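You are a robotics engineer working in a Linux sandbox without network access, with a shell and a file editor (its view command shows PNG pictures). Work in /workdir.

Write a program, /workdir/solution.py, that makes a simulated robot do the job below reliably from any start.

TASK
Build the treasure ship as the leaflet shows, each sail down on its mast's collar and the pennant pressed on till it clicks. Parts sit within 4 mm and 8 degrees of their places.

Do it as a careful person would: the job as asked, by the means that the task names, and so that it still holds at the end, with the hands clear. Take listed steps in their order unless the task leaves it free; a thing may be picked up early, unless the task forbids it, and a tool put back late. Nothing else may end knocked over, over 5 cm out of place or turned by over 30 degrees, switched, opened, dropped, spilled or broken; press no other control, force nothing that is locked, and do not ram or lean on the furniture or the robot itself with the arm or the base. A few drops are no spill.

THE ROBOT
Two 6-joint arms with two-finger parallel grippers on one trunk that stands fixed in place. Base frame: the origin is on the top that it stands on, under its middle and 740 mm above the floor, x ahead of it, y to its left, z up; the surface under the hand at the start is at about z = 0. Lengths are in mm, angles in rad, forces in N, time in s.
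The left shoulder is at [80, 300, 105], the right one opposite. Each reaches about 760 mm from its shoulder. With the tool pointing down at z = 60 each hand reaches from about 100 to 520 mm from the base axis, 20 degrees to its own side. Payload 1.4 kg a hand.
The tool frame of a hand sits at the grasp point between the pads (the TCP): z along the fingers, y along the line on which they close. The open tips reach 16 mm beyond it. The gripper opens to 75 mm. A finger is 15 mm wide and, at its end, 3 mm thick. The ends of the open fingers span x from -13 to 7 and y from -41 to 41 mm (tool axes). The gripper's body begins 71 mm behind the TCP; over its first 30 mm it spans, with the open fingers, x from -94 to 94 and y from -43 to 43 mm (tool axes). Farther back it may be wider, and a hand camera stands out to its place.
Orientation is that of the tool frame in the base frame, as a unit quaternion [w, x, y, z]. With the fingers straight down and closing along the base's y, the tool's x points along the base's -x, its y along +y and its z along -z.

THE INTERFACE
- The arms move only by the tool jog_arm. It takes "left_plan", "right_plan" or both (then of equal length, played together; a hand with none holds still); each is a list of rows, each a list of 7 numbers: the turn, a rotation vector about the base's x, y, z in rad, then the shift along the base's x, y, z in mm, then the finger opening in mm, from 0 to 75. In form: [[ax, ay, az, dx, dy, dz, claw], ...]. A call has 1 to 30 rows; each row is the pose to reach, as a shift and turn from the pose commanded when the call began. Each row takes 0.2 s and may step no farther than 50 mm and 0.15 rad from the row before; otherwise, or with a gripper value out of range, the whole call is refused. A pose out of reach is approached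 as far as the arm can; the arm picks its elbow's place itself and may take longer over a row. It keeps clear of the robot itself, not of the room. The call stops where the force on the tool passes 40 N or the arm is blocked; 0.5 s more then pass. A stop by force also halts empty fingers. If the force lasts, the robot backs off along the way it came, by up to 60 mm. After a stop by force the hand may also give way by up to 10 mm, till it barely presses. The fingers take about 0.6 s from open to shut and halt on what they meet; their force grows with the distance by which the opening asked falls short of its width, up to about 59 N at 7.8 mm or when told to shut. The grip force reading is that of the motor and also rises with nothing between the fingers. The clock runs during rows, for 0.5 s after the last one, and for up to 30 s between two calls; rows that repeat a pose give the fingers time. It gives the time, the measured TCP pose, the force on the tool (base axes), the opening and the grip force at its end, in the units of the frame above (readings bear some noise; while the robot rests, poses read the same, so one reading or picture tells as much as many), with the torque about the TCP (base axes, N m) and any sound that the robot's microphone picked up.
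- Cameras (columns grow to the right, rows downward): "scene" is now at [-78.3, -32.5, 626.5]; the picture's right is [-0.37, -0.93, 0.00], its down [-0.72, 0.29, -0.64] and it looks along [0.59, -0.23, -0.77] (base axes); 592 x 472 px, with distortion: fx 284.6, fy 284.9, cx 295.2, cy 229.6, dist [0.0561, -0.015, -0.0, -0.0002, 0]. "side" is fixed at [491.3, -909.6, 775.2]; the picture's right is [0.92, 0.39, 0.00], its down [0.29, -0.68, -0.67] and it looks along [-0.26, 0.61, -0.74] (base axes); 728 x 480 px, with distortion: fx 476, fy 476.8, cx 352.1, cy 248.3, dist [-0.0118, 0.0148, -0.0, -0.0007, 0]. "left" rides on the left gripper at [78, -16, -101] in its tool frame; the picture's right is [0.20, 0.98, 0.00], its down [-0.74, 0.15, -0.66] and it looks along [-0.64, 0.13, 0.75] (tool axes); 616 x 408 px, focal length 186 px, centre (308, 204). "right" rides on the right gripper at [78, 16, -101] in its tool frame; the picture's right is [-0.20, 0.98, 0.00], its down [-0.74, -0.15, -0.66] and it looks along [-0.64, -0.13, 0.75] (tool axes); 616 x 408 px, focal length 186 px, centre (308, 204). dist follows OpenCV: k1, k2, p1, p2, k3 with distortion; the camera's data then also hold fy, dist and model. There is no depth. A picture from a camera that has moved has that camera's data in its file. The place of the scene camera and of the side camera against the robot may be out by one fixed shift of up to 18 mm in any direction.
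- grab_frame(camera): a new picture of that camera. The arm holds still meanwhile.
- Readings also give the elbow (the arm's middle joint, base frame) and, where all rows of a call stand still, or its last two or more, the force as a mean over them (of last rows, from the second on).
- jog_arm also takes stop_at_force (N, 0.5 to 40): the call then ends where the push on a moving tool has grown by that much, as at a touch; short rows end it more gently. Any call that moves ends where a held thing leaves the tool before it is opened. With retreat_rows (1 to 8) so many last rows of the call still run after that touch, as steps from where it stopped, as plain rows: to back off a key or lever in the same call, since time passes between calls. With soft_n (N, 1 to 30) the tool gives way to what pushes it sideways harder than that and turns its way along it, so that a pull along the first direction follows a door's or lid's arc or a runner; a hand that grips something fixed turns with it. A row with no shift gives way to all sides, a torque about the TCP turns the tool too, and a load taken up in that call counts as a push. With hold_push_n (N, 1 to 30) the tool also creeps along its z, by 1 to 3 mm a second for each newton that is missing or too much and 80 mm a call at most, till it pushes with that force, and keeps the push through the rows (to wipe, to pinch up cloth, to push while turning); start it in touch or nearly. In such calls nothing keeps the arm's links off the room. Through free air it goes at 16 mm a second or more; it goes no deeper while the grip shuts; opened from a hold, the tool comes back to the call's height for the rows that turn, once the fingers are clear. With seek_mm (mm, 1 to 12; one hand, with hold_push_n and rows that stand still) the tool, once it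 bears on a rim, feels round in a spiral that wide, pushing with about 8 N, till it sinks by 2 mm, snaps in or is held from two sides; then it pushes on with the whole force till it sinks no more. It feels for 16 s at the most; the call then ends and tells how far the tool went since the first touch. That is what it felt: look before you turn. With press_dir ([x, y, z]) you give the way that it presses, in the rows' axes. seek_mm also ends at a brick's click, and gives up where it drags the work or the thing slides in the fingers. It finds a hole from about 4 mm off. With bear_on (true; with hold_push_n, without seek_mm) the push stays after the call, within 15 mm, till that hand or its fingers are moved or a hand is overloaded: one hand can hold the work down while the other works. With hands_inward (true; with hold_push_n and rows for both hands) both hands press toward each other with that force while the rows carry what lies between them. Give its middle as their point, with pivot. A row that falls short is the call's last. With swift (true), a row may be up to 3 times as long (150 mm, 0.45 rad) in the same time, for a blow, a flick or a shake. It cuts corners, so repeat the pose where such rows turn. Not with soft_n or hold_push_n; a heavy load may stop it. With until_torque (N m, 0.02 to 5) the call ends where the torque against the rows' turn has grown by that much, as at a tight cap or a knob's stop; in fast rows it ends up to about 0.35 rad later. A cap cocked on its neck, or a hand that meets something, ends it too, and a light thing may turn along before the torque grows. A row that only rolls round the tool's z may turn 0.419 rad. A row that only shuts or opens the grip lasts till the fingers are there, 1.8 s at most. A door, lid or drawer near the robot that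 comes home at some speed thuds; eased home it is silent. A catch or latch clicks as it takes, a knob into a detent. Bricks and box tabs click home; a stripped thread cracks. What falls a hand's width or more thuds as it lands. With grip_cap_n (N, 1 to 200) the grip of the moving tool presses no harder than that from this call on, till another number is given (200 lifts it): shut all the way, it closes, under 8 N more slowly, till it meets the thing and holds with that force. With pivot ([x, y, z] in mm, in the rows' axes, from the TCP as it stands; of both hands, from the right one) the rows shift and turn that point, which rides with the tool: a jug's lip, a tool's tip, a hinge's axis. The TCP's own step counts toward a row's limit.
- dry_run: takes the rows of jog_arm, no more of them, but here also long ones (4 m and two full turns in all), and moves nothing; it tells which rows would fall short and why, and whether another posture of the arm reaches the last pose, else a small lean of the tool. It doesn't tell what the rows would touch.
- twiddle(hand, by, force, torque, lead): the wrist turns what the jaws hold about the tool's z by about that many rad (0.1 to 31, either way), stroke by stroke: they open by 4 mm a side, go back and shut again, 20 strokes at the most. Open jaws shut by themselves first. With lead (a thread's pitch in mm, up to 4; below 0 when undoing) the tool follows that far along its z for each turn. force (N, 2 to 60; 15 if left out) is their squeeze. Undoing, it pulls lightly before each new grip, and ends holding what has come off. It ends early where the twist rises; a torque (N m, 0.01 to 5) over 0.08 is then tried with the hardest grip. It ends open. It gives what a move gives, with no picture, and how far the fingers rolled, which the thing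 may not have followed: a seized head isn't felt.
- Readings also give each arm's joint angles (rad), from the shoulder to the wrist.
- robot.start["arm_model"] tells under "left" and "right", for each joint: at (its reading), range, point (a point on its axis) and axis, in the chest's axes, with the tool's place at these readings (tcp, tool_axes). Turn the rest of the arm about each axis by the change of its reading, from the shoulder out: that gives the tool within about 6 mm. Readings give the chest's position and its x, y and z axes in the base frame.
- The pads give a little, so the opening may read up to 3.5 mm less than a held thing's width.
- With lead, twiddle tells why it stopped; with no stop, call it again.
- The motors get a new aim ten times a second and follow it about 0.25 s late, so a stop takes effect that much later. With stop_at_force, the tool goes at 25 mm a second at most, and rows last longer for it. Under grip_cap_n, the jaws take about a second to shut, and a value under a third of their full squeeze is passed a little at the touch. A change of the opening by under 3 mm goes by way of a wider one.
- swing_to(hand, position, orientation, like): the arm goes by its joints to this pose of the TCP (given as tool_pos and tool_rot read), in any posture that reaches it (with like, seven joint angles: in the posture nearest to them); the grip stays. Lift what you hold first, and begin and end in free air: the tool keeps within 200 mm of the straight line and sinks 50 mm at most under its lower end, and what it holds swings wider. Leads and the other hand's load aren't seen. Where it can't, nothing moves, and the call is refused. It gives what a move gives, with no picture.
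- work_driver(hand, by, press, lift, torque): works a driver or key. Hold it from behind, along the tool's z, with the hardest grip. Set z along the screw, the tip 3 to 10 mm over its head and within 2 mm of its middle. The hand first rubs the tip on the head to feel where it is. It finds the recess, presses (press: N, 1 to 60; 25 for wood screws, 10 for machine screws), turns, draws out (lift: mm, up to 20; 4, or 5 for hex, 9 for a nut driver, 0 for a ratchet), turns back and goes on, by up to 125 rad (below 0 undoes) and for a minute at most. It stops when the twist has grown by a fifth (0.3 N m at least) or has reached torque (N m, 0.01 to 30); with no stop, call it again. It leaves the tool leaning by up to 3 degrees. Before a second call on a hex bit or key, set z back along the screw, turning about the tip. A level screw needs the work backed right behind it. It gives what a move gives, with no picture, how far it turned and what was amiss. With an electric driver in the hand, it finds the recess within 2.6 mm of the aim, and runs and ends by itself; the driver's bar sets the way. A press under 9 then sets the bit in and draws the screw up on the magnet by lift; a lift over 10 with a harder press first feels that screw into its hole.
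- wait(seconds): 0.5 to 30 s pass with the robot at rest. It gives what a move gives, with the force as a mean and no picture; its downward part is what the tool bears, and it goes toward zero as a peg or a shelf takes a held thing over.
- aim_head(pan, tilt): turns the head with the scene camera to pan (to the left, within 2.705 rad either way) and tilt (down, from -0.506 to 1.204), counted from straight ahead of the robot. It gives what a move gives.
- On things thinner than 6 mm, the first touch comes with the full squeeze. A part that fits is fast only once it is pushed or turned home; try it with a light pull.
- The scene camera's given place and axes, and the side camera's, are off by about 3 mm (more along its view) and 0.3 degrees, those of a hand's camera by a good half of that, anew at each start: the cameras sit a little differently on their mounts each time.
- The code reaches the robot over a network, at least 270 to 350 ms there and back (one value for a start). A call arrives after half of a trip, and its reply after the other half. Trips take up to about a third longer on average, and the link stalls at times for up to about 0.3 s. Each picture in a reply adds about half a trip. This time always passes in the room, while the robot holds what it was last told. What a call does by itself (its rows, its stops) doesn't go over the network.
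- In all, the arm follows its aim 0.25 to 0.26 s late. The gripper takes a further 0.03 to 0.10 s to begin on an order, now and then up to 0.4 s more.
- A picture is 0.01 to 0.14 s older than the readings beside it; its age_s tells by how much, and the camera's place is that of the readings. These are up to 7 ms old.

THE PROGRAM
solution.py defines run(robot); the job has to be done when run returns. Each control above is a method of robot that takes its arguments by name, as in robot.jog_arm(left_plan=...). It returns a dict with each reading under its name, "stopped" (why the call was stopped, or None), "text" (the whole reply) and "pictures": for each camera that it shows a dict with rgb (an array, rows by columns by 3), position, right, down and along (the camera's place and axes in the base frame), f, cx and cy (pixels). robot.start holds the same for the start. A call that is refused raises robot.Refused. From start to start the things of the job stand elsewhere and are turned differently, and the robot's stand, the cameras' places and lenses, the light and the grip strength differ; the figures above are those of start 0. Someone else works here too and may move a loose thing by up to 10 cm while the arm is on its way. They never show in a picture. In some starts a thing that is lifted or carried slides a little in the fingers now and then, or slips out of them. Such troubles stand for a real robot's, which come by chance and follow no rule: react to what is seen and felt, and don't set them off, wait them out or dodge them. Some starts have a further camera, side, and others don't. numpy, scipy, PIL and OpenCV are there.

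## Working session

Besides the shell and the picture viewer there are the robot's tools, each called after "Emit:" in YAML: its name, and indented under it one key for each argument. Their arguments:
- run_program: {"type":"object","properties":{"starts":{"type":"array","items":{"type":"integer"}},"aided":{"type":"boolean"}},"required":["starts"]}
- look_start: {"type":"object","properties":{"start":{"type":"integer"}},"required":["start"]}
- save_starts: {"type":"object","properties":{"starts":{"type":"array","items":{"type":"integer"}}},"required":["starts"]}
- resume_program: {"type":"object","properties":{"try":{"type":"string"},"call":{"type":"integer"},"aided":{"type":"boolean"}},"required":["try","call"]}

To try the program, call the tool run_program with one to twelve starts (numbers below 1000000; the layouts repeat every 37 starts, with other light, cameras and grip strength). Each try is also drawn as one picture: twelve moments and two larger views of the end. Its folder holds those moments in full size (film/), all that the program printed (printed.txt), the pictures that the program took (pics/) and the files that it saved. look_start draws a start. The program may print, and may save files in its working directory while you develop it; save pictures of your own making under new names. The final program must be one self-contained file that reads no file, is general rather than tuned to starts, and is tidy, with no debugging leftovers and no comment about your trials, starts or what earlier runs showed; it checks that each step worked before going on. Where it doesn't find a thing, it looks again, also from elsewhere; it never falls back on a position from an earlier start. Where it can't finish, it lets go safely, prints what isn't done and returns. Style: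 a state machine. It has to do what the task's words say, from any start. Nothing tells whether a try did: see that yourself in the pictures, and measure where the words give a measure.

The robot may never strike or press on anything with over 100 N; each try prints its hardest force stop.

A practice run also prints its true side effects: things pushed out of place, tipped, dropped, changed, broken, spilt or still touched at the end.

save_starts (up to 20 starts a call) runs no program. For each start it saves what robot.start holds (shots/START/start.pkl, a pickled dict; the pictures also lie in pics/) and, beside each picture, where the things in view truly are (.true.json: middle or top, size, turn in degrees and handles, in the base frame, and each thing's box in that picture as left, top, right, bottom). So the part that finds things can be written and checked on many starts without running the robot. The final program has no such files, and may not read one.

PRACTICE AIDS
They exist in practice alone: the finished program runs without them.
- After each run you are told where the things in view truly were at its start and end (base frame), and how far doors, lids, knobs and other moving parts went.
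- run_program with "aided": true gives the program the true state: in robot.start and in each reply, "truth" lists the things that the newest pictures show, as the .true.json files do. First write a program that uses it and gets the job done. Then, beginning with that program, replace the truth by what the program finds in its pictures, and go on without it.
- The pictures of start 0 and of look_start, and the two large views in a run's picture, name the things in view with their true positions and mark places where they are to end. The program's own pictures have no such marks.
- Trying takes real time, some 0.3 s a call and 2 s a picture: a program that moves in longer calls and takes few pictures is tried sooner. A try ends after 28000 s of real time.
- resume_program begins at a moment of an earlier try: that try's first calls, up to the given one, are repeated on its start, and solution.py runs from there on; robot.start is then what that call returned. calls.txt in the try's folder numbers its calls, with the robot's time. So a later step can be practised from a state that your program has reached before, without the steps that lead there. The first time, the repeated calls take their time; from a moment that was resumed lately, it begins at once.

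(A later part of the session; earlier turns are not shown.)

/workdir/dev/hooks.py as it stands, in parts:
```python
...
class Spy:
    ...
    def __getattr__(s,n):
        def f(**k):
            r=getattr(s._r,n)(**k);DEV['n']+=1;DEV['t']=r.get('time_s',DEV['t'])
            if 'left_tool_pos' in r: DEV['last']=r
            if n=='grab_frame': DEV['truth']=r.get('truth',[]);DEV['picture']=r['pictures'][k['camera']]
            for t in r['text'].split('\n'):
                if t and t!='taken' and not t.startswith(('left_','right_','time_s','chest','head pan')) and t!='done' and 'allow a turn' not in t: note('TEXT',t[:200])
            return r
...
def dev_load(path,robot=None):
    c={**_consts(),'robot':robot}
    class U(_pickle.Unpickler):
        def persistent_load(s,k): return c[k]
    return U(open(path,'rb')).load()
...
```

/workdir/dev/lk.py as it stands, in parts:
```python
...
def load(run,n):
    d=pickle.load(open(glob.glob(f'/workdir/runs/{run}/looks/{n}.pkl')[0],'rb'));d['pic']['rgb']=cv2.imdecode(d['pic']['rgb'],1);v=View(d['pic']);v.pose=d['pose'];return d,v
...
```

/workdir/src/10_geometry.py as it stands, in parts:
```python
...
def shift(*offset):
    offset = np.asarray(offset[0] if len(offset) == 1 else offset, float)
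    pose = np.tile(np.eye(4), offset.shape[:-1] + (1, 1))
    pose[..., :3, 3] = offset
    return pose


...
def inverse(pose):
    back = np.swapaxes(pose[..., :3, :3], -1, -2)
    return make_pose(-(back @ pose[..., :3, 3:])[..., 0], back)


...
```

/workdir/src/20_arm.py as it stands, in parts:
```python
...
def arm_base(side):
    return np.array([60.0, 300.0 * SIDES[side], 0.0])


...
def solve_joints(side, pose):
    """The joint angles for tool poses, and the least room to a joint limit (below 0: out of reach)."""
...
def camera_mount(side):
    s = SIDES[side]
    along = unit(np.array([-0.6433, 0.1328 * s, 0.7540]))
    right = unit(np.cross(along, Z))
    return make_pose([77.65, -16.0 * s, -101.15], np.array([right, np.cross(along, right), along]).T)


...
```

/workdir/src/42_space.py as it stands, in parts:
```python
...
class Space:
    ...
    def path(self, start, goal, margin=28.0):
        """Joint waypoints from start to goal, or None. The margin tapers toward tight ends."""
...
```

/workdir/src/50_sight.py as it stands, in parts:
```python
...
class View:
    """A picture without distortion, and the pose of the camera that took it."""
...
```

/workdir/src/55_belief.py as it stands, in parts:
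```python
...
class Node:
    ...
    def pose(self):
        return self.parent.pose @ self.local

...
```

```bash
cd /workdir; grep -v "^[0-9/]* look" runs/015_start0/log.txt | cut -c1-170 | head -150
```

```text
0/0 STATE survey None
1/0 fingers left 0.96 [0.3 0.3 2.3]
3/3 fingers left 0.95 [0.1 0.2 2.4]
4/3 fingers right 0.95 [-0.2  0.5  0.6]
6/6 fingers right 0.92 [-0.2  0.5  0.6]
8/8 table [ -20. -820.  740.  452.]
36/101 found chest 1.46 e19.4,1.6,-0.4 y-3 t1/0 z8
36/101 found barrel 1.23 e16.9,2.9,0.1 y0 t1/0 z8
39/111 found small sail 1.52 e3.0,-1.3,0.0 y-0 t0/0 z8
39/111 found large sail 1.32 e3.7,-1.5,-0.1 y-0 t0/0 z8
41/118 found tall mast 1.61 e5.4,-3.0,-0.0 y0 t0/0 z8
41/118 found short mast 1.4 e0.0,58.0,0.0 y0 t0/0 z8
41/118 found short mast 1.2 e5.0,-62.1,-0.0 y0 t1/0 z8
44/129 found cabin 1.53 e15.9,0.7,-0.0 y1 t3/0 z0
49/147 found pennant 1.51 e4.3,-2.1,-0.0 y0 t0/0 z0
52/158 found roof 1.36 e14.0,-0.6,0.0 y0 t0/0 z0
52/158 found barrel 1.28 e14.6,-3.1,0.0 y0 t0/0 z0
54/165 found small sail 1.26 e15.3,-1.4,0.0 y0 t0/0 z0
56/170 found rudder 1.19 e13.5,-0.2,-0.0 y1 t1/1 z7
56/170 STATE choose None
56/170 ===== move barrel right cost 3.9 w 20 at [-4.   0.  31.3] [ 0.3  0.  -1. ] pitch [16, 15] from [332.  91.   8.] LAST [ 355. -242.   30.] 14
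56/170 STATE fetch port barrel
69/201 grasp [-0.9  0.7  0.3] 18.8 20
72/204 in hand [-0.5 -0.3  0.  -0.2  0.8 -0. ] 18.8
72/204 STATE fit port barrel
76/212 poise 23.0 [ 1.1 -0.7 22.8] [-0.3  0.4 -0.1]
78/215 poise 15.5 [ 1.  -0.7 16.1] [-0.2  0.2 -0.3]
80/218 poise 15.5 [ 0.4 -0.4 15.8] [-0.1  0.3  0.1]
81/221 lower 3 [ 0.1  0.2  3.6  0.2 -0.1  0.2]
82/224 lower -6 [ 0.2  0.3 -1.   0.2 -0.2 -0.2]
85/230 STATE check port barrel
86/230 STATE choose port barrel
86/230 ===== move barrel right cost 4.0 w 20 at [-4.   0.  31.3] [ 0.3  0.  -1. ] pitch [15, 15] from [ 454. -102.    0.] LAST [ 304. -242.   30.] -2
86/230 STATE fetch starboard barrel
95/248 grasp [ 0.3  0.3 -0.7] 18.7 20
98/250 in hand [ 0.6 -0.3 -1.1  0.   2.5  0.1] 18.7
98/250 STATE fit starboard barrel
102/258 poise 23.0 [-0.4 -1.1 23.6] [-0.1  0.6  0.1]
104/262 poise 15.5 [ 0.9 -0.7 16.3] [ 0.   0.1 -0.3]
106/264 poise 15.5 [ 0.6 -0.9 16.2] [-0.   0.  -0.2]
108/267 poise 15.5 [ 1.  -0.4 16.4] [0.1 0.1 0.1]
109/271 lower 3 [-0.1  0.   3.2  0.1  0.1  0.2]
110/273 lower -6 [-0.   0.1 -0.6  0.1 -0.3  0.2]
113/280 STATE check starboard barrel
114/280 STATE choose starboard barrel
114/280 ===== move chest right cost 4.8 w 40 at [-1.5  0.  29. ] [ 0.  0. -1.] pitch [1, 0] from [306.  29.   8.] LAST [ 327. -174.   30.] 88
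114/280 STATE fetch chest
116/284 SETBACK the chest isn't seen where it should be
116/284 STATE recover chest
125/304 found chest 1.54 e12.8,-1.7,-0.5 y-1 t1/0 z8
125/304 STATE choose chest
125/304 ===== move chest right cost 5.0 w 40 at [-4.   0.  28.3] [ 0.3  0.  -1. ] pitch [16, 15] from [385.  38.   8.] LAST [ 329. -175.   30.] 87
125/304 STATE fetch chest
138/326 grasp [ 1.  -0.3 -1.4] 39.6 40
141/329 in hand [ 0.6 -0.3 -1.5  0.1  0.8  0.1] 39.6
141/329 STATE fit chest
145/337 poise 23.0 [ 1.5  0.2 25. ] [-0.1 -0.1 -0.2]
147/340 poise 15.5 [-0.7 -1.3 15.6] [-0.1  0.2  0.1]
149/342 poise 15.5 [-0.3 -1.5 15.1] [-0.2  0.2 -0.3]
151/345 poise 15.5 [ 1.4 -0.5 16.4] [ 0.1 -0.1  0. ]
152/348 lower 3 [ 2.   1.5  9.4  0.4 -0.9 -0.1]
152/348 BLOCKED 9.38 10 [ 0.1  0.6 -0. ]
155/353 poise 15.5 [ 1.   0.2 16.3] [-0.1 -0.2 -0. ]
157/355 poise 15.5 [ 0.4 -0.4 15.8] [-0.  -0.1 -0.1]
158/359 lower 3 [-0.6  0.3  2.7  0.1 -0.1 -0.1]
159/361 lower -6 [-0.6  0.2  0.6  0.3 -0.3 -0.3]
162/368 STATE check chest
163/368 STATE choose chest
163/368 ===== move cabin right cost 4.1 w 52 at [-1.5  0.  26. ] [ 0.  0. -1.] pitch [3, 0] from [174. -75.   0.] LAST [ 332. -120.   40.] 87
163/368 STATE fetch cabin
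172/384 grasp [-1.3  0.3 -0.3] 51.4 52
175/387 in hand [-0.7 -0.  -0.6 -0.8  1.2 -0.2] 51.4
175/387 STATE fit cabin
179/393 poise 21.0 [ 0.4 -1.2 20.3] [0.1 0.2 0.1]
181/396 poise 13.0 [ 1.3 -0.8 14.1] [-0.1 -0.1 -0.3]
183/399 poise 13.0 [ 0.2 -1.5 13.3] [-0.2  0.  -0.1]
185/402 poise 13.0 [ 0.8 -0.9 12.5] [-0.2  0.   0.1]
186/405 lower 0.5 [ 2.   1.4  7.9  0.5 -1.  -0.1]
186/405 BLOCKED 7.9 7.5 [-0.1 -0.2  0. ]
189/410 poise 13.0 [ 1.2 -0.3 13.4] [-0.2 -0.1 -0.2]
191/412 poise 13.0 [ 0.8 -0.3 12.8] [ 0.   0.  -0.1]
192/416 lower 0.5 [-0.5  2.1  1.8  0.3 -0.1  0.1]
193/418 lower -6 [-0.5  1.7  0.3  0.4 -0.5  0.1]
196/425 STATE check cabin
197/425 STATE choose cabin
197/425 ===== move roof left cost 5.2 w 48 at [ 0.   6.3 18.9] [ 0.  -0.5 -0.9] pitch [30, 30] from [606. 138.   0.] LAST [ 333. -120.   61.] 88
197/425 STATE fetch roof
205/443 SETBACK the roof isn't seen where it should be
205/443 STATE recover roof
208/448 STATE choose roof
208/448 ===== move roof left cost 7.5 w 48 at [ 0.   6.3 18.9] [ 0.  -0.5 -0.9] pitch [30, 30] from [613. 135.   2.] LAST [ 333. -120.   61.] 88
208/448 STATE fetch roof
213/458 SETBACK the roof isn't seen where it should be
213/458 STATE recover roof
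218/470 STATE choose roof
218/470 ===== move roof left cost 10.3 w 48 at [ 0.   6.3 18.9] [ 0.  -0.5 -0.9] pitch [29, 30] from [613. 135.   1.] LAST [ 334. -120.   61.] 88
218/470 STATE fetch roof
220/473 SETBACK the roof isn't seen where it should be
220/473 STATE recover roof
223/479 STATE choose roof
223/479 ===== move roof left cost 13.8 w 48 at [ 0.   6.3 18.9] [ 0.  -0.5 -0.9] pitch [28, 30] from [606. 136.  -1.] LAST [ 334. -120.   61.] 88
223/479 STATE fetch roof
228/490 SETBACK the roof isn't seen where it should be
228/490 STATE recover roof
230/496 TEXT stops so far: 1
230/496 TEXT stopped in row 18 (left hand): the arm was blocked (hand on something outside); the commanded pose is now the measured one
231/500 TEXT left hand out of reach, approached as far as the arm can: row 14 (row 14: the arm can't take that pose from this posture; short by 4.0 mm and 0.14 rad)
231/500 TEXT stops so far: 1
231/500 SETBACK the left arm stopped: out of reach
231/500 STATE recover roof
231/500 STATE choose roof
231/500 ===== move roof left cost 17.9 w 48 at [ 0.   8.1 17. ] [ 0.  -0.7 -0.7] pitch [44, 45] from [616. 136.   0.] LAST [ 334. -120.   61.] 88
231/500 STATE fetch roof
232/503 TEXT stops so far: 1
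233/503 SETBACK the roof isn't seen where it should be
233/503 STATE recover roof
235/510 TEXT stops so far: 1
236/510 STATE choose roof
236/510 ===== move roof left cost 18.0 w 48 at [ 0.   6.3 18.9] [ 0.  -0.5 -0.9] pitch [28, 30] from [610. 136.  -0.] LAST [ 334. -120.   61.] 88
236/510 STATE fetch roof
237/517 TEXT stops so far: 1
238/517 SETBACK the roof isn't seen where it should be
238/517 STATE recover roof
240/522 TEXT stops so far: 1
241/522 STATE choose roof
241/522 ===== move roof left cost 20.7 w 48 at [ 0.   8.1 17. ] [ 0.  -0.7 -0.7] pitch [44, 45] from [639. 129.   7.] LAST [ 334. -120.   61.] 88
241/522 STATE fetch roof
242/527 TEXT stops so far: 1
243/527 SETBACK the roof isn't seen where it should be
243/527 STATE recover roof
245/534 TEXT stops so far: 1
246/534 STATE choose roof
246/534 ===== move rudder left cost 4.3 w 6.0 at [-10.    0.   55.3] [ 0.3  0.  -1. ] pitch [14, 15] from [409. 168.   8.] LAST [336. -62.   6.] -92
246/534 STATE fetch rudder
247/537 TEXT stops so far: 1
249/540 TEXT stops so far: 1
251/544 TEXT stops so far: 1
253/547 TEXT stops so far: 1
255/550 TEXT stops so far: 1
257/553 TEXT stops so far: 1
259/556 TEXT stops so far: 1
259/556 grasp [ 5.2 -3.2  3.4] 5.1 6.0
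261/559 TEXT stops so far: 1
262/559 in hand [ 6.5  0.8  3.5 -1.1  1.3 -0.2] 5.1
262/559 STATE fit rudder
263/562 TEXT stops so far: 1
265/565 TEXT stops so far: 1
266/565 poise 47.0 [ 4.1 -8.  52.9] [-2.  -1.5  0.3]
267/568 TEXT stops so far: 1
268/568 poise 47.0 [ 5.9 -9.9 50.5] [-2.  -1.5 -0. ]
```

View /workdir/runs/015_start3/film.png

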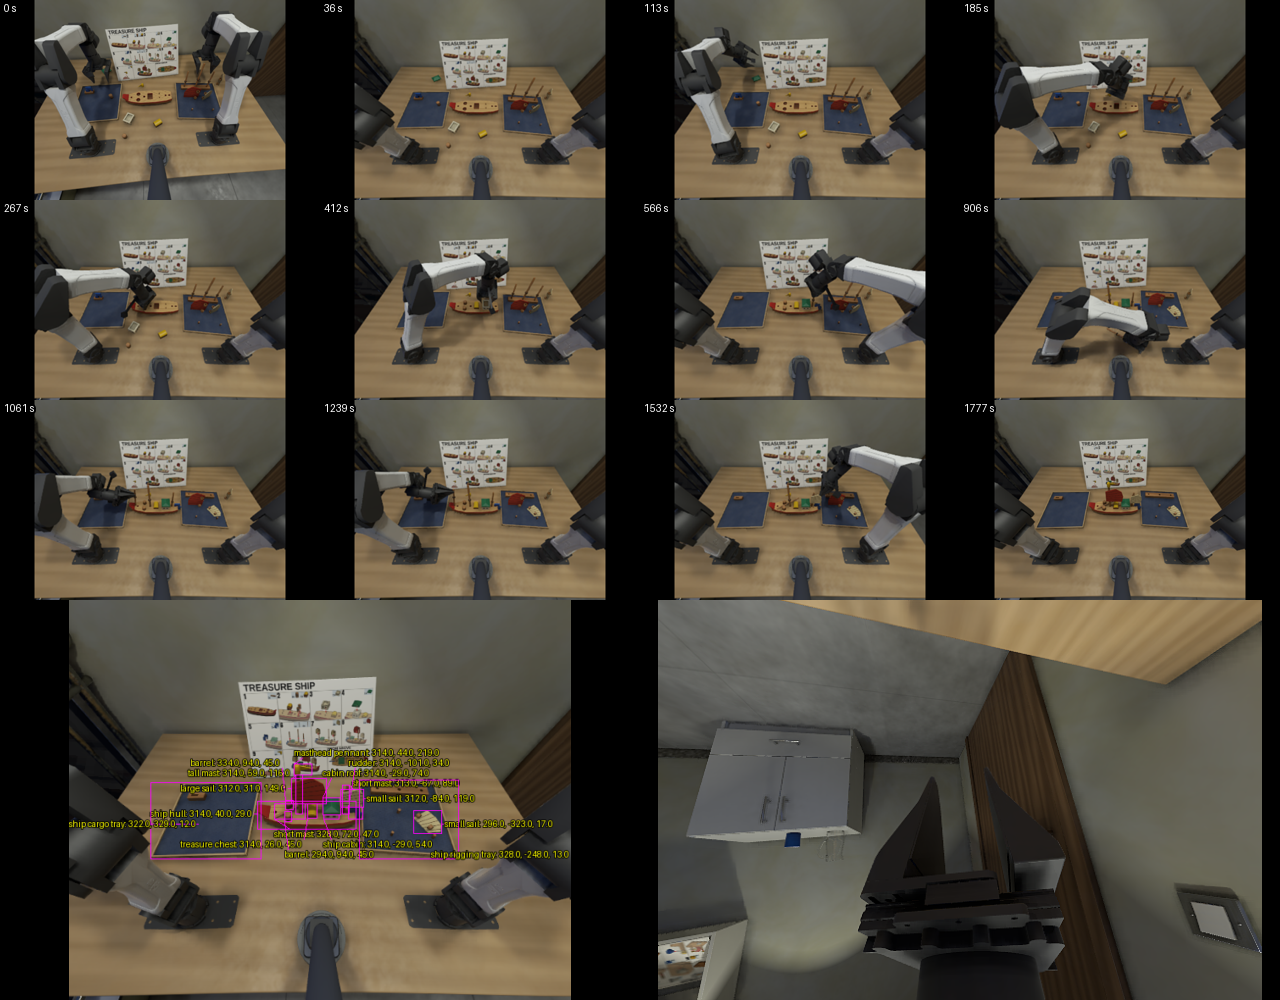

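```bash
cd /workdir; sed -i "s/'chest','head pan'))/'chest','head pan','stops so far'))/" dev/hooks.py; cat > lg <<'E'
#!/bin/bash
# lg RUN_START from to [pattern]
d=runs/${1%_*}_start${1#*_}
awk -F/ -v a=$2 -v b=$3 '$1>=a && $1<=b' /workdir/$d/log.txt | grep -v "stops so far" | grep -E "${4:-.}" | sed 's/rigging tray/rig/; s/cargo tray/cargo/; s/  */ /g' | cut -c1-${W:-190}
E
chmod +x lg; ./lg 015_0 9 56 look; ./lg 015_0 197 232; cat dev/lk.py
```

```text
12/15 look s | leaflet 0.82 | cargo 0.77 | hull 0.64 e-1.0,-1.8,-0.0 y0 t0/0 z0
14/25 look s | rig 0.55 
16/32 look l | cargo 0.63 | hull 0.56** e22.8,4.3,-0.0 y2 t0/0 z0
18/35 look l | cargo 0.92 | hull 0.64* e8.4,1.5,-0.0 y0 t0/0 z0
22/48 look r | hull 0.87 e7.3,1.1,-0.0 y0 t0/0 z0
26/61 look l | cargo 0.45** 
29/74 look r | rig 0.69 | hull 0.63 e6.0,0.6,-0.0 y0 t0/0 z0
32/86 look l | cargo 0.63* 
34/93 look l | cargo 0.85 | hull 0.74 e8.9,0.3,-0.0 y-0 t0/0 z0
36/101 look l | cargo 0.65** | hull 0.59* e22.0,2.6,-0.0 y-0 t0/0 z0
39/111 look r | rig 0.59 
41/118 look r | rig 0.77 
44/129 look l | cargo 0.76 | hull 0.72 e14.9,-0.6,-0.0 y0 t0/0 z0
47/140 look r | rig 0.90 
49/147 look r | rig 0.79 
52/158 look l
54/165 look l | hull 0.87 e15.8,-0.7,-0.0 y0 t0/0 z0
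56/170 look l | cargo 0.74 | hull 0.69 e16.1,-0.4,-0.0 y1 t0/0 z0
197/425 look r | cargo 0.89 | hull 0.75 e10.1,-2.1,0.0 y-0 t0/0 z0 | cabin 0.78 e11.2,-2.9,0.4 y-0 t0/0 z40
197/425 STATE choose cabin
197/425 ===== move roof left cost 5.2 w 48 at [ 0. 6.3 18.9] [ 0. -0.5 -0.9] pitch [30, 30] from [606. 138. 0.] LAST [ 333. -120. 61.] 88
197/425 STATE fetch roof
200/435 look l | roof 0.58 e14.2,-3.7,0.0 y-0 t1/0 z0
202/438 look l | roof 0.53* e21.7,-4.7,0.9 y-1 t1/0 z0
204/441 look l | roof 0.08* e21.7,-4.7,0.9 y-1 t1/0 z0
205/443 SETBACK the roof isn't seen where it should be
205/443 STATE recover roof
206/443 look l | roof 0.37** e21.7,-4.7,0.9 y-1 t1/0 z0
208/448 look l | cargo 0.75* | roof 0.61 e20.9,-5.7,1.6 y-1 t1/0 z0
208/448 STATE choose roof
208/448 ===== move roof left cost 7.5 w 48 at [ 0. 6.3 18.9] [ 0. -0.5 -0.9] pitch [30, 30] from [613. 135. 2.] LAST [ 333. -120. 61.] 88
208/448 STATE fetch roof
210/454 look l | roof 0.57 e22.1,-6.0,1.5 y-1 t1/0 z0
212/457 look l | roof 0.08 e22.1,-6.0,1.5 y-1 t1/0 z0
213/458 SETBACK the roof isn't seen where it should be
213/458 STATE recover roof
214/458 look l | roof 0.41** e22.1,-6.0,1.5 y-1 t1/0 z0
216/464 look l | cargo 0.49** | roof 0.05** e21.8,-6.2,1.2 y-1 t1/0 z0
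218/470 look l | roof 0.64 e21.7,-5.7,1.0 y-0 t2/0 z0
218/470 STATE choose roof
218/470 ===== move roof left cost 10.3 w 48 at [ 0. 6.3 18.9] [ 0. -0.5 -0.9] pitch [29, 30] from [613. 135. 1.] LAST [ 334. -120. 61.] 88
218/470 STATE fetch roof
220/473 look l | roof 0.13* e21.7,-5.7,1.0 y-0 t2/0 z0
220/473 SETBACK the roof isn't seen where it should be
220/473 STATE recover roof
221/473 look l | roof 0.01** e21.7,-5.7,1.0 y-0 t2/0 z0
223/479 look l | cargo 0.70** | roof 0.61* e14.4,-4.1,-0.8 y-0 t3/0 z0
223/479 STATE choose roof
223/479 ===== move roof left cost 13.8 w 48 at [ 0. 6.3 18.9] [ 0. -0.5 -0.9] pitch [28, 30] from [606. 136. -1.] LAST [ 334. -120. 61.] 88
223/479 STATE fetch roof
225/485 look l | roof 0.56* e23.9,-5.2,0.3 y-0 t2/0 z0
227/488 look l | roof 0.17* e23.9,-5.2,0.3 y-0 t2/0 z0
228/490 SETBACK the roof isn't seen where it should be
228/490 STATE recover roof
229/490 look l | roof 0.08** e23.9,-5.2,0.3 y-0 t2/0 z0
230/496 TEXT stopped in row 18 (left hand): the arm was blocked (hand on something outside); the commanded pose is now the measured one
231/500 TEXT left hand out of reach, approached as far as the arm can: row 14 (row 14: the arm can't take that pose from this posture; short by 4.0 mm and 0.14 rad)
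231/500 SETBACK the left arm stopped: out of reach
231/500 STATE recover roof
231/500 STATE choose roof
231/500 ===== move roof left cost 17.9 w 48 at [ 0. 8.1 17. ] [ 0. -0.7 -0.7] pitch [44, 45] from [616. 136. 0.] LAST [ 334. -120. 61.] 88
231/500 STATE fetch roof
# usage: lk.py run n1 n2 ...  (env FULL=1 whole picture, SZ size)
from models import *
def load(run,n):
    d=pickle.load(open(glob.glob(f'/workdir/runs/{run}/looks/{n}.pkl')[0],'rb'));d['pic']['rgb']=cv2.imdecode(d['pic']['rgb'],1);v=View(d['pic']);v.pose=d['pose'];return d,v
if __name__=='__main__':
    ims=[];run=None
    for n in sys.argv[1:]:
        if '_' in n: run=n.replace('_','_start');continue
        d,v=load(run,n);it=[(KINDS[k].shape,p) for k,p,q in d['things']]
        scr=it+[(KINDS[k].shape,p) for k,p in d['all'] if not any(np.allclose(p,b) for a,b in it)]+([(gripper_shape(round(d['width'])),d['tool'])] if d['tool'] is not None else [])
        small=[i for i in it if i[0].radius<120] or it
        if os.environ.get('FULL') or not it: kw=dict(k=float(os.environ.get('FULL',1)),pad=0,box=[(0,0),v.size])
        else: kw=dict(size=int(os.environ.get('SZ',330)),pad=int(os.environ.get('PAD',30)),box=np.clip(np.vstack([v.project(apply(p,s.corners))[0] for s,p in small]),0,v.size))
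        ims.append(overlay(v,[] if os.environ.get('RAW') else it,text=n+' '+' '.join('%.2f'%t[2] for t in d['things']),screens=scr,flip=d['tool'] is not None,**kw))
    grid(ims,min(len(ims),int(os.environ.get('COLS',2 if os.environ.get('FULL') else 4))))
```

```bash
cd /workdir/dev; FULL=1.2 python lk.py 015_0 16 18 36 200 204 229
```

```text
(no output)
```

View /workdir/tmp/a.png

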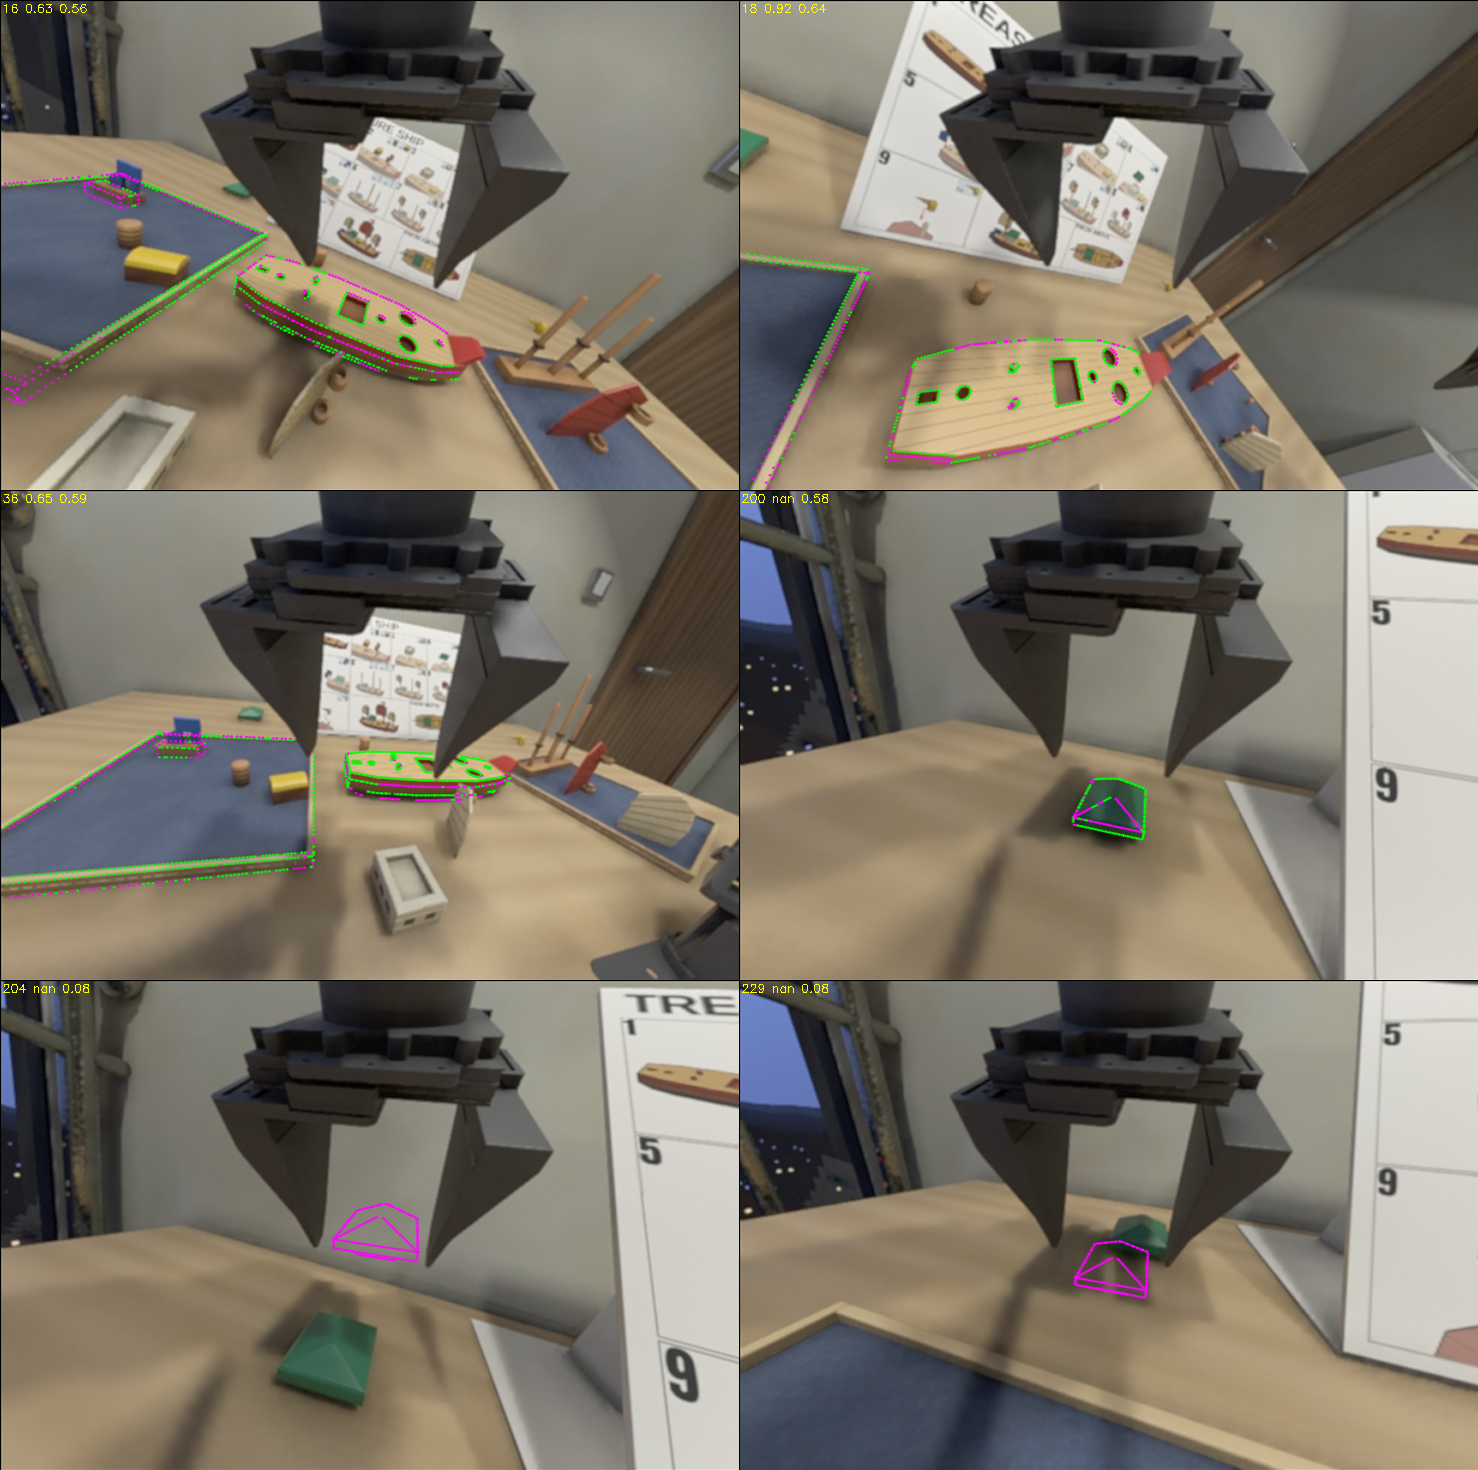

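```bash
cd /workdir/dev; cat > ../tmp/d3.py <<'E'
import sys; sys.path.insert(0,'/workdir/dev')
from lk import *
for n in (16,18,36,200,202,204,206,208,210,212,214,216,220,227,229):
    d,v=load('015_start0',n);raw=View(d['pic']).pose@inverse(camera_mount('left'))
    print(n,raw[:3,3],d['tool'][:3,3],solve_joints('left',raw)[0]/DEG,dd(d['tool'],raw),round(d['pic'].get('age_s',0),2))
for n in (56,197,208):
    job,_=dev_load(f'/workdir/runs/015_start0/states/{n}.pkl')
    for a in job.rig.arms.values(): print(a.side,a.linkage.errors/DEG,dd(a.linkage.parent.local,shift(arm_base(a.side))),a.sag/DEG)
E
python ../tmp/d3.py; sed -n 198,232p ../runs/015_start0/calls.txt | tr '\n' ';'
```

```text
16 [ 246.9 -128.9  145.2] [ 252.  -155.7  158.3] [-68.2  31.3  60.8  67.6 -17.6 -59. ] [  5.2 -26.8  13.1  -8.2  -0.2   5.6] 0.04
18 [343.  -89.  178.9] [ 348.9 -107.5  200.9] [-44.   42.4  38.8  76.8  25.5 -16.5] [  5.9 -18.5  21.9  -6.1  -0.5   4.1] 0.04
36 [184.4   2.6 137.4] [180.8 -23.  145.5] [-72.    4.8  96.6  64.4 -18.9 -41.6] [ -3.6 -25.6   8.1  -8.8  -1.7   3.7] 0.02
200 [565.2 148.8  61.1] [574.3 139.1  72.2] [-19.2  51.8  45.   61.6 -12.5 -16.6] [ 9.1 -9.7 11.1 -5.3 -7.   3.4] 0.05
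202 [569.6 145.   42.1] [579.  135.   51.7] [-19.3  57.   39.4  64.  -12.2 -16.8] [  9.5 -10.    9.6  -5.2  -7.    3.5] 0.02
204 [579.4 147.7  11. ] [589.9 137.4  19.8] [-18.6  68.3  24.2  70.9 -11.6 -16.3] [ 10.5 -10.3   8.8  -5.   -7.    3.7] 0.05
206 [569.6 147.7  42.5] [579.9 137.2  52.2] [-19.   60.9  31.6  69.6 -11.8 -16.4] [ 10.3 -10.6   9.7  -5.2  -6.9   3.6] 0.03
208 [604.9 148.8  85.9] [607.7 147.6  99.9] [-18.9  43.7  58.8  51.7   3.3  96.2] [ 2.8 -1.2 14.1 -4.8 -5.2  2.9] 0.03
210 [573.5 146.9  56.5] [581.2 138.5  64.6] [-19.   58.5  33.2  67.9 -11.9 -16.1] [ 7.7 -8.5  8.1 -5.3 -6.7  3.3] 0.04
212 [576.8 142.9  42.5] [585.3 133.9  50.3] [-19.3  65.4  22.9  73.1 -12.1 -16.6] [ 8.5 -9.   7.8 -5.2 -6.8  3.4] 0.06
214 [576.7 141.8  60.7] [585.2 132.7  69.9] [-19.4  60.9  27.7  70.5 -12.2 -16.6] [ 8.5 -9.   9.1 -5.3 -6.7  3.4] 0.03
216 [607.8 145.5  93.9] [611.7 142.4 107.2] [-19.2  43.6  57.5  51.9   3.4  95.8] [ 3.9 -3.1 13.3 -5.  -5.1  3. ] 0.05
220 [567.2 147.9  37.6] [578.5 138.1  46.2] [-18.6  63.3  27.6  72.7 -10.6 -18. ] [11.3 -9.8  8.6 -5.  -7.1  3.5] 0.04
227 [567. 146.  23.] [576.7 137.4  28.6] [-19.1  67.9  21.8  75.5 -11.5 -16.9] [ 9.7 -8.6  5.7 -5.1 -6.7  3.9] 0.04
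229 [571.8 144.   46.3] [581.3 135.4  53.6] [-19.2  64.7  23.2  74.3 -11.5 -16.9] [ 9.5 -8.6  7.3 -5.3 -6.7  3.7] 0.03
left [ 0.6 -0.2  0.3 -6.9  1.4 -4.3  0.  -0.3 -0.4 -0.2  2.7  0. ] [-14.9  -1.5   0.2  -0.3  -0.9  -0. ] [0. 0. 0. 0. 0. 0.]
right [-0.3  0.1 -0.1 -0.3 -0.4 -0.8  0.  -0.2 -0.  -0.5 -0.8 -0.2] [ 1.5 -1.1 -0.4  0.1 -0.3 -0. ] [0. 0. 0. 0. 0. 0.]
left [ 0.3  0.   0.3 -7.2  1.5 -4.2  0.  -0.3 -0.4 -0.2  1.9  0.4] [-14.9   1.    1.7  -0.3  -0.9  -0. ] [0. 0. 0. 0. 0. 0.]
right [-0.8  0.1 -0.2 -0.3 -0.5 -0.8  0.  -0.2  0.1 -0.7 -0.4 -0.3] [ 4.9  1.2 -0.1  0.  -0.1 -0. ] [ 0.   0.1  0.4 -0.2 -0.1 -0. ]
left [ 0.4  0.2  0.1 -7.3  1.3 -4.   0.  -0.5 -0.3 -0.2  1.9  0.5] [-17.1   1.5   2.4  -0.4  -0.7  -0. ] [ 0.   0.6 -0.4  0.5  0.   0. ]
right [-0.8  0.1 -0.2 -0.3 -0.5 -0.8  0.  -0.2  0.1 -0.7 -0.4 -0.2] [ 5.1  1.4 -0.1  0.  -0.1 -0. ] [ 0.   0.1  0.4 -0.2 -0.1 -0. ]
198 431.2 s jog_arm;199 435.2 s jog_arm;200 435.5 s grab_frame;201 438.0 s jog_arm;202 438.3 s grab_frame;203 441.2 s jog_arm;204 441.5 s grab_frame;205 443.3 s jog_arm;206 443.6 s grab_frame;207 448.3 s jog_arm;208 448.6 s grab_frame;209 453.6 s jog_arm;210 453.9 s grab_frame;211 456.6 s jog_arm;212 456.9 s grab_frame;213 458.5 s jog_arm;214 458.8 s grab_frame;215 464.2 s jog_arm;216 464.6 s grab_frame;217 469.9 s jog_arm;218 470.2 s grab_frame;219 472.8 s jog_arm;220 473.1 s grab_frame;221 473.7 s grab_frame;222 478.6 s jog_arm;223 478.9 s grab_frame;224 484.7 s jog_arm;225 485.0 s grab_frame;226 488.0 s jog_arm;227 488.4 s grab_frame;228 490.4 s jog_arm;229 490.7 s grab_frame;230 495.9 s jog_arm;231 499.6 s jog_arm;232 503.4 s jog_arm;
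```

```bash
cd /workdir/dev; FULL=0.8 COLS=3 python lk.py 015_0 200 202 204 206 210 212 214 216 220
```

```text
(no output)
```

View /workdir/tmp/a.png

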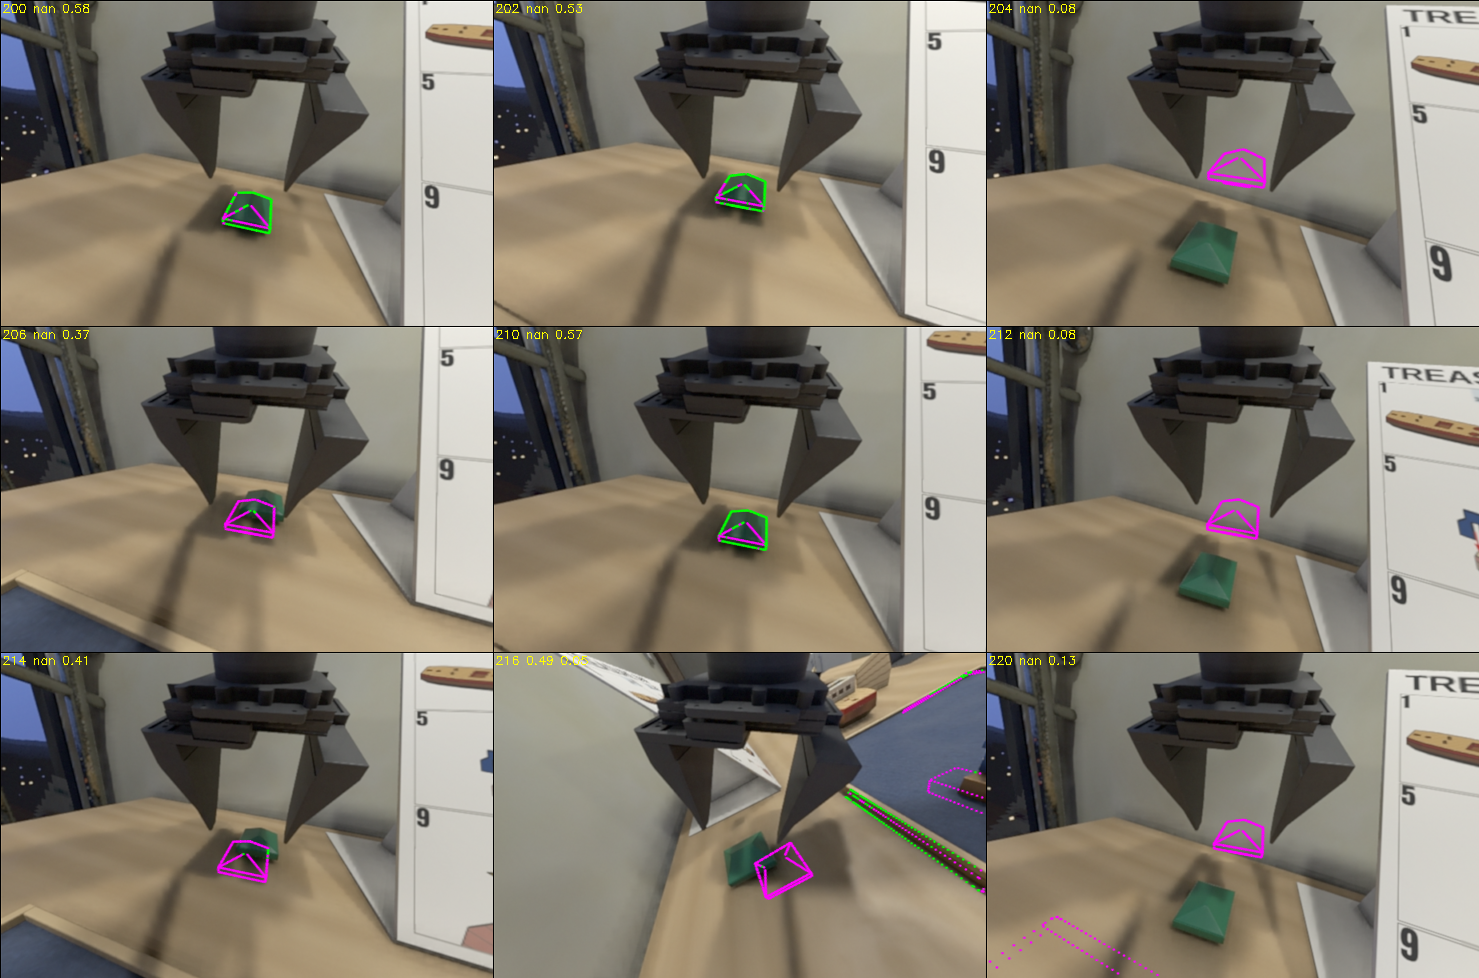

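```bash
cd /workdir/dev; cat > ../tmp/d3.py <<'E'
import sys; sys.path.insert(0,'/workdir/dev')
from lk import *
for n in (220,221,233,234,238,239,243,244,248,250,252,254,256,258,260,262,264,266,268,270,272):
    d,v=load('015_start0',n);raw=View(d['pic']).pose@inverse(camera_mount('left'))
    print(n,raw[:3,3],solve_joints('left',raw)[0]/DEG,round(d['pic'].get('age_s',0),2),[(t['name'],t['box']) for t in d['truth'] if t['name'] in('cabin roof','rudder')])
E
python ../tmp/d3.py; FULL=0.8 COLS=3 python lk.py 015_0 220 221 233 234 256 258; ../lg 015_0 246 300
```

```text
246/534 look l | cargo 0.76** | roof 0.53** e19.6,0.7,-1.4 y-1 t2/0 z0
246/534 STATE choose roof
246/534 ===== move rudder left cost 4.3 w 6.0 at [-10. 0. 55.3] [ 0.3 0. -1. ] pitch [14, 15] from [409. 168. 8.] LAST [336. -62. 6.] -92
246/534 STATE fetch rudder
248/537 look l | cargo 0.73 | rudder 0.66 e14.7,-2.2,0.0 y1 t1/1 z7
250/540 look l | cargo 0.74 | rudder 0.58 e14.6,-2.4,0.1 y0 t1/1 z7
252/544 look l | cargo 0.76 | rudder 0.61 e14.6,-2.5,0.2 y0 t1/1 z7
254/547 look l | cargo 0.74 | rudder 0.59 e14.6,-2.4,0.3 y0 t1/1 z7
256/550 look l | cargo 0.74 | rudder 0.63 e14.5,-2.4,0.3 y0 t1/1 z7
258/553 look l | cargo 0.74 | rudder 0.59 e14.5,-2.2,0.4 y0 t0/1 z7
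259/556 grasp [ 5.2 -3.2 3.4] 5.1 6.0
260/556 look l | cargo 0.74 | rudder 0.58 e13.8,-2.2,0.5 y0 t1/2 z7
262/559 look l | cargo 0.76 | rudder 0.52 e13.1,-2.0,0.7 y1 t2/2 z46
262/559 in hand [ 6.5 0.8 3.5 -1.1 1.3 -0.2] 5.1
262/559 STATE fit rudder
264/562 look l | cargo 0.90 | hull 0.64 e11.2,-2.2,0.0 y-0 t0/0 z0 | rudder 0.61* e13.7,0.1,3.4 y6 t3/2 z62
266/565 look l | cargo 0.90 | hull 0.62 e11.4,-2.1,0.0 y-0 t0/0 z0 | rudder 0.67 e14.4,0.0,2.8 y6 t2/2 z55
266/565 poise 47.0 [ 4.1 -8. 52.9] [-2. -1.5 0.3]
268/568 look l | cargo 0.90 | hull 0.63 e11.6,-2.1,0.0 y-0 t0/0 z0 | rudder 0.66 e14.5,0.2,3.3 y6 t2/2 z52
268/568 poise 47.0 [ 5.9 -9.9 50.5] [-2. -1.5 -0. ]
270/571 look l | cargo 0.90 | hull 0.64 e11.7,-2.0,0.0 y-0 t0/0 z0 | rudder 0.67 e14.6,-0.7,2.2 y6 t3/2 z51
270/571 poise 47.0 [ 8.1 -10.9 48.4] [-2.2 -1.8 -0.1]
272/575 look l | cargo 0.86 | hull 0.60 e11.6,-1.9,0.0 y-0 t0/0 z0 | rudder 0.63 e13.8,-0.4,2.1 y6 t1/2 z40
272/575 poise 23.5 [ 1.3 -2.1 35.9] [-0.8 -0.9 0.3]
274/578 look l | cargo 0.87 | hull 0.59 e11.7,-1.9,0.0 y-0 t0/0 z0 | rudder 0.64 e14.2,-0.6,2.2 y6 t1/2 z39
274/578 poise 23.5 [ 1.6 -2.6 36.2] [-1.2 -1. -0.1]
276/580 look l | cargo 0.87 | hull 0.58 e11.6,-1.8,0.0 y-0 t0/0 z0 | rudder 0.63 e14.5,-1.0,1.9 y6 t1/2 z39
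276/580 poise 23.5 [ 2. -2.9 35.9] [-1.2 -1. 0.2]
277/584 lower 11 [ 2.3 -4.2 35.8 -2.3 -1.4 0.3]
277/584 BLOCKED 35.79 18 [0. 0. 0.]
280/588 look l | cargo 0.87 | hull 0.62 e11.6,-1.8,0.0 y-0 t0/0 z0 | rudder 0.63 e14.4,-1.4,1.5 y6 t1/2 z40
280/588 poise 23.5 [ 2.7 -4.4 35.5] [-1.3 -0.8 -0.1]
282/591 look l | cargo 0.87 | hull 0.61 e11.7,-1.8,0.0 y-0 t0/0 z0 | rudder 0.63 e14.5,-1.3,1.6 y6 t2/1 z40
282/591 poise 23.5 [ 3. -4.3 35.6] [-1.4 -1.3 -0. ]
284/594 look l | cargo 0.87 | hull 0.61 e11.7,-1.8,0.0 y-0 t0/0 z0 | rudder 0.66 e14.6,-1.4,1.5 y6 t2/2 z40
284/594 poise 23.5 [ 3.1 -4.5 35.5] [-1.3 -1.3 0.1]
285/598 lower 11 [ 4.2 -5.1 35.6 -2.4 -1.9 0.2]
285/598 BLOCKED 35.55 18 [0. 0. 0.]
288/602 look l | cargo 0.88 | hull 0.64 e11.8,-1.8,0.0 y-0 t0/0 z0 | rudder 0.65 e14.3,-1.8,1.3 y6 t2/1 z40
288/602 poise 23.5 [ 3.6 -4.4 35.3] [-1.4 -1.4 -0.1]
290/604 look l | cargo 0.87 | hull 0.63 e11.8,-1.9,0.0 y-0 t0/0 z0 | rudder 0.64 e14.3,-0.8,1.4 y6 t2/1 z40
290/604 poise 23.5 [ 3.7 -4.2 35.3] [-1.1 -1.5 0.2]
292/607 look l | cargo 0.87 | hull 0.64 e11.8,-1.8,0.0 y-0 t0/0 z0 | rudder 0.65 e14.4,-0.6,1.3 y6 t2/1 z40
292/607 poise 23.5 [ 3.7 -4.1 35.3] [-1.2 -1.4 0. ]
293/610 lower 11 [ 3.8 -5.9 34.8 -2.3 -1.9 -0. ]
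293/610 BLOCKED 34.8 18 [0. 0. 0.]
296/615 look l | cargo 0.88 | hull 0.61 e11.8,-1.8,0.0 y-0 t0/0 z0 | rudder 0.66 e14.4,-1.8,1.4 y6 t2/1 z40
296/615 poise 23.5 [ 3.5 -8.8 35.6] [-2.1 -1.4 -0.2]
298/618 look l | cargo 0.87 | hull 0.62 e12.0,-1.8,0.0 y-0 t0/0 z0 | rudder 0.66 e14.6,-1.3,1.8 y6 t2/1 z40
298/618 poise 23.5 [ 3.7 -8.2 35.9] [-1.9 -1.6 -0.2]
300/620 look l | cargo 0.88 | hull 0.62 e12.1,-1.7,0.0 y-0 t0/0 z0 | rudder 0.66 e14.7,-0.8,1.9 y5 t2/1 z40
300/620 poise 23.5 [ 3.6 -7.7 36. ] [-1.9 -1.4 -0.4]Traceback (most recent call last):
  File "/workdir/dev/../tmp/d3.py", line 5, in <module>
    print(n,raw[:3,3],solve_joints('left',raw)[0]/DEG,round(d['pic'].get('age_s',0),2),[(t['name'],t['box']) for t in d['truth'] if t['name'] in('cabin roof','rudder')])
                                                                                                   ~^^^^^^^
KeyError: 'box'
```

View /workdir/tmp/a.png

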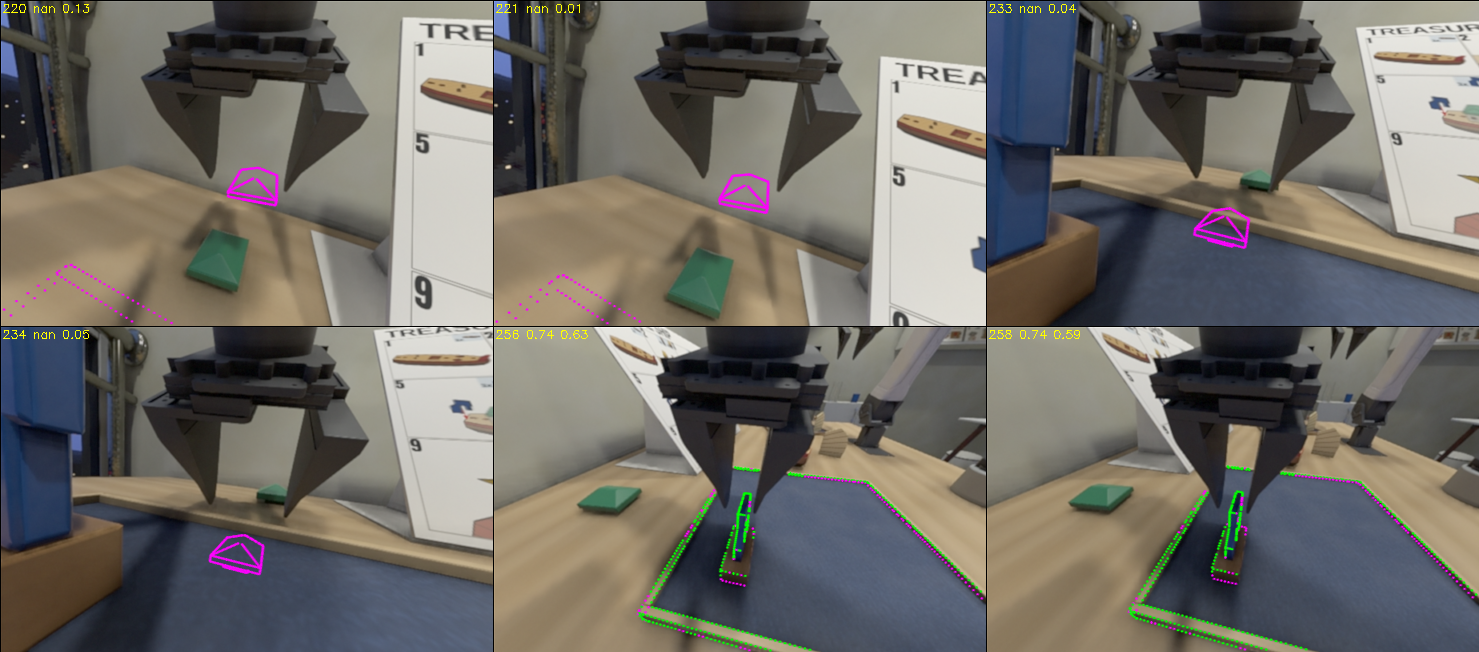

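```bash
cd /workdir/dev; sed -i "s/,\[(t\['name'\],t\['box'\]).*$/)/" ../tmp/d3.py; python ../tmp/d3.py; ls ../runs/015_start0/pics | tail -3; python - <<'E'
from lk import *
d,v=load('015_start0',220);print({k:v for k,v in d['pic'].items() if k!='rgb'});print(d['truth'][:1])
E
```

```text
220 [567.2 147.9  37.6] [-18.6  63.3  27.6  72.7 -10.6 -18. ] 0.04
221 [568.5 147.5  44.8] [-18.6  62.4  27.9  72.4 -10.7 -18. ] 0.04
233 [576.1 139.8  58.9] [-21.9  37.4  76.4  28.6 -19.3 -16.2] 0.04
234 [574.1 140.3  60.4] [-21.9  36.9  76.8  28.8 -19.4 -16.3] 0.02
238 [569.7 141.8  52.5] [-20.3  65.4  20.6  76.2 -14.5 -17.7] 0.04
239 [573.7 140.5  57.6] [-20.3  65.3  19.8  75.8 -14.5 -17.7] 0.04
243 [597.4 133.7  93.4] [-21.5  40.3  64.8  35.1 -18.8 -15.7] 0.05
244 [594.9 134.6 106.3] [-21.5  39.   64.1  36.5 -18.9 -15.7] 0.03
248 [408.3 192.2 115.7] [-17.4  24.7  75.4  81.4  13.9  75.3] 0.04
250 [403.4 192.3 109.6] [-17.6  23.1  79.1  78.7  14.   73.8] 0.05
252 [402.3 186.4  89.7] [-18.6  23.5  83.1  74.4  13.8  74.1] 0.03
254 [402.2 180.9  66.1] [-19.6  24.9  86.5  70.1  13.4  73.6] 0.03
256 [403.3 179.5  65.4] [-19.6  25.3  86.   70.3  13.7  74. ] 0.04
258 [402.4 180.1  64. ] [-19.6  25.4  86.2  70.3  13.7  74. ] 0.04
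260 [401.2 180.5  64.7] [-19.5  25.4  86.1  70.7  13.8  74. ] 0.03
262 [405.4 177.1 102.5] [-19.6  25.8  77.   79.2  14.2  73.9] 0.04
264 [341.2 -39.3 120.5] [-50.   43.8  43.9  86.1  11.7  45.9] 0.05
266 [342.1 -43.8 114.2] [-49.6  45.5  42.3  87.1  14.3  50.5] 0.03
268 [344.9 -45.9 112.3] [-49.5  46.8  40.5  87.6  14.3  50.9] 0.04
270 [346.9 -46.8 110.2] [-49.4  47.   40.6  87.2  14.3  51. ] 0.03
272 [339.  -38.1  98.3] [-49.4  44.3  48.3  84.1  14.3  50.7] 0.04
938_left.png
941_right.json
941_right.png
{'position': array([461.7, 123. , 106.6]), 'right': array([-0.2,  1. ,  0. ]), 'down': array([0.5, 0.1, 0.9]), 'along': array([ 0.8,  0.2, -0.5]), 'f': 185.9, 'cx': 308.0, 'cy': 204.0, 'age_s': 0.035}
[{'name': 'ship hull', 'centre': [320.0, -187.0, 29.0], 'size': [282.0, 86.0, 58.0], 'yaw': -92.0, 'tilt': 0, 'foot_top_z': [0.0, 58.0]}]
```

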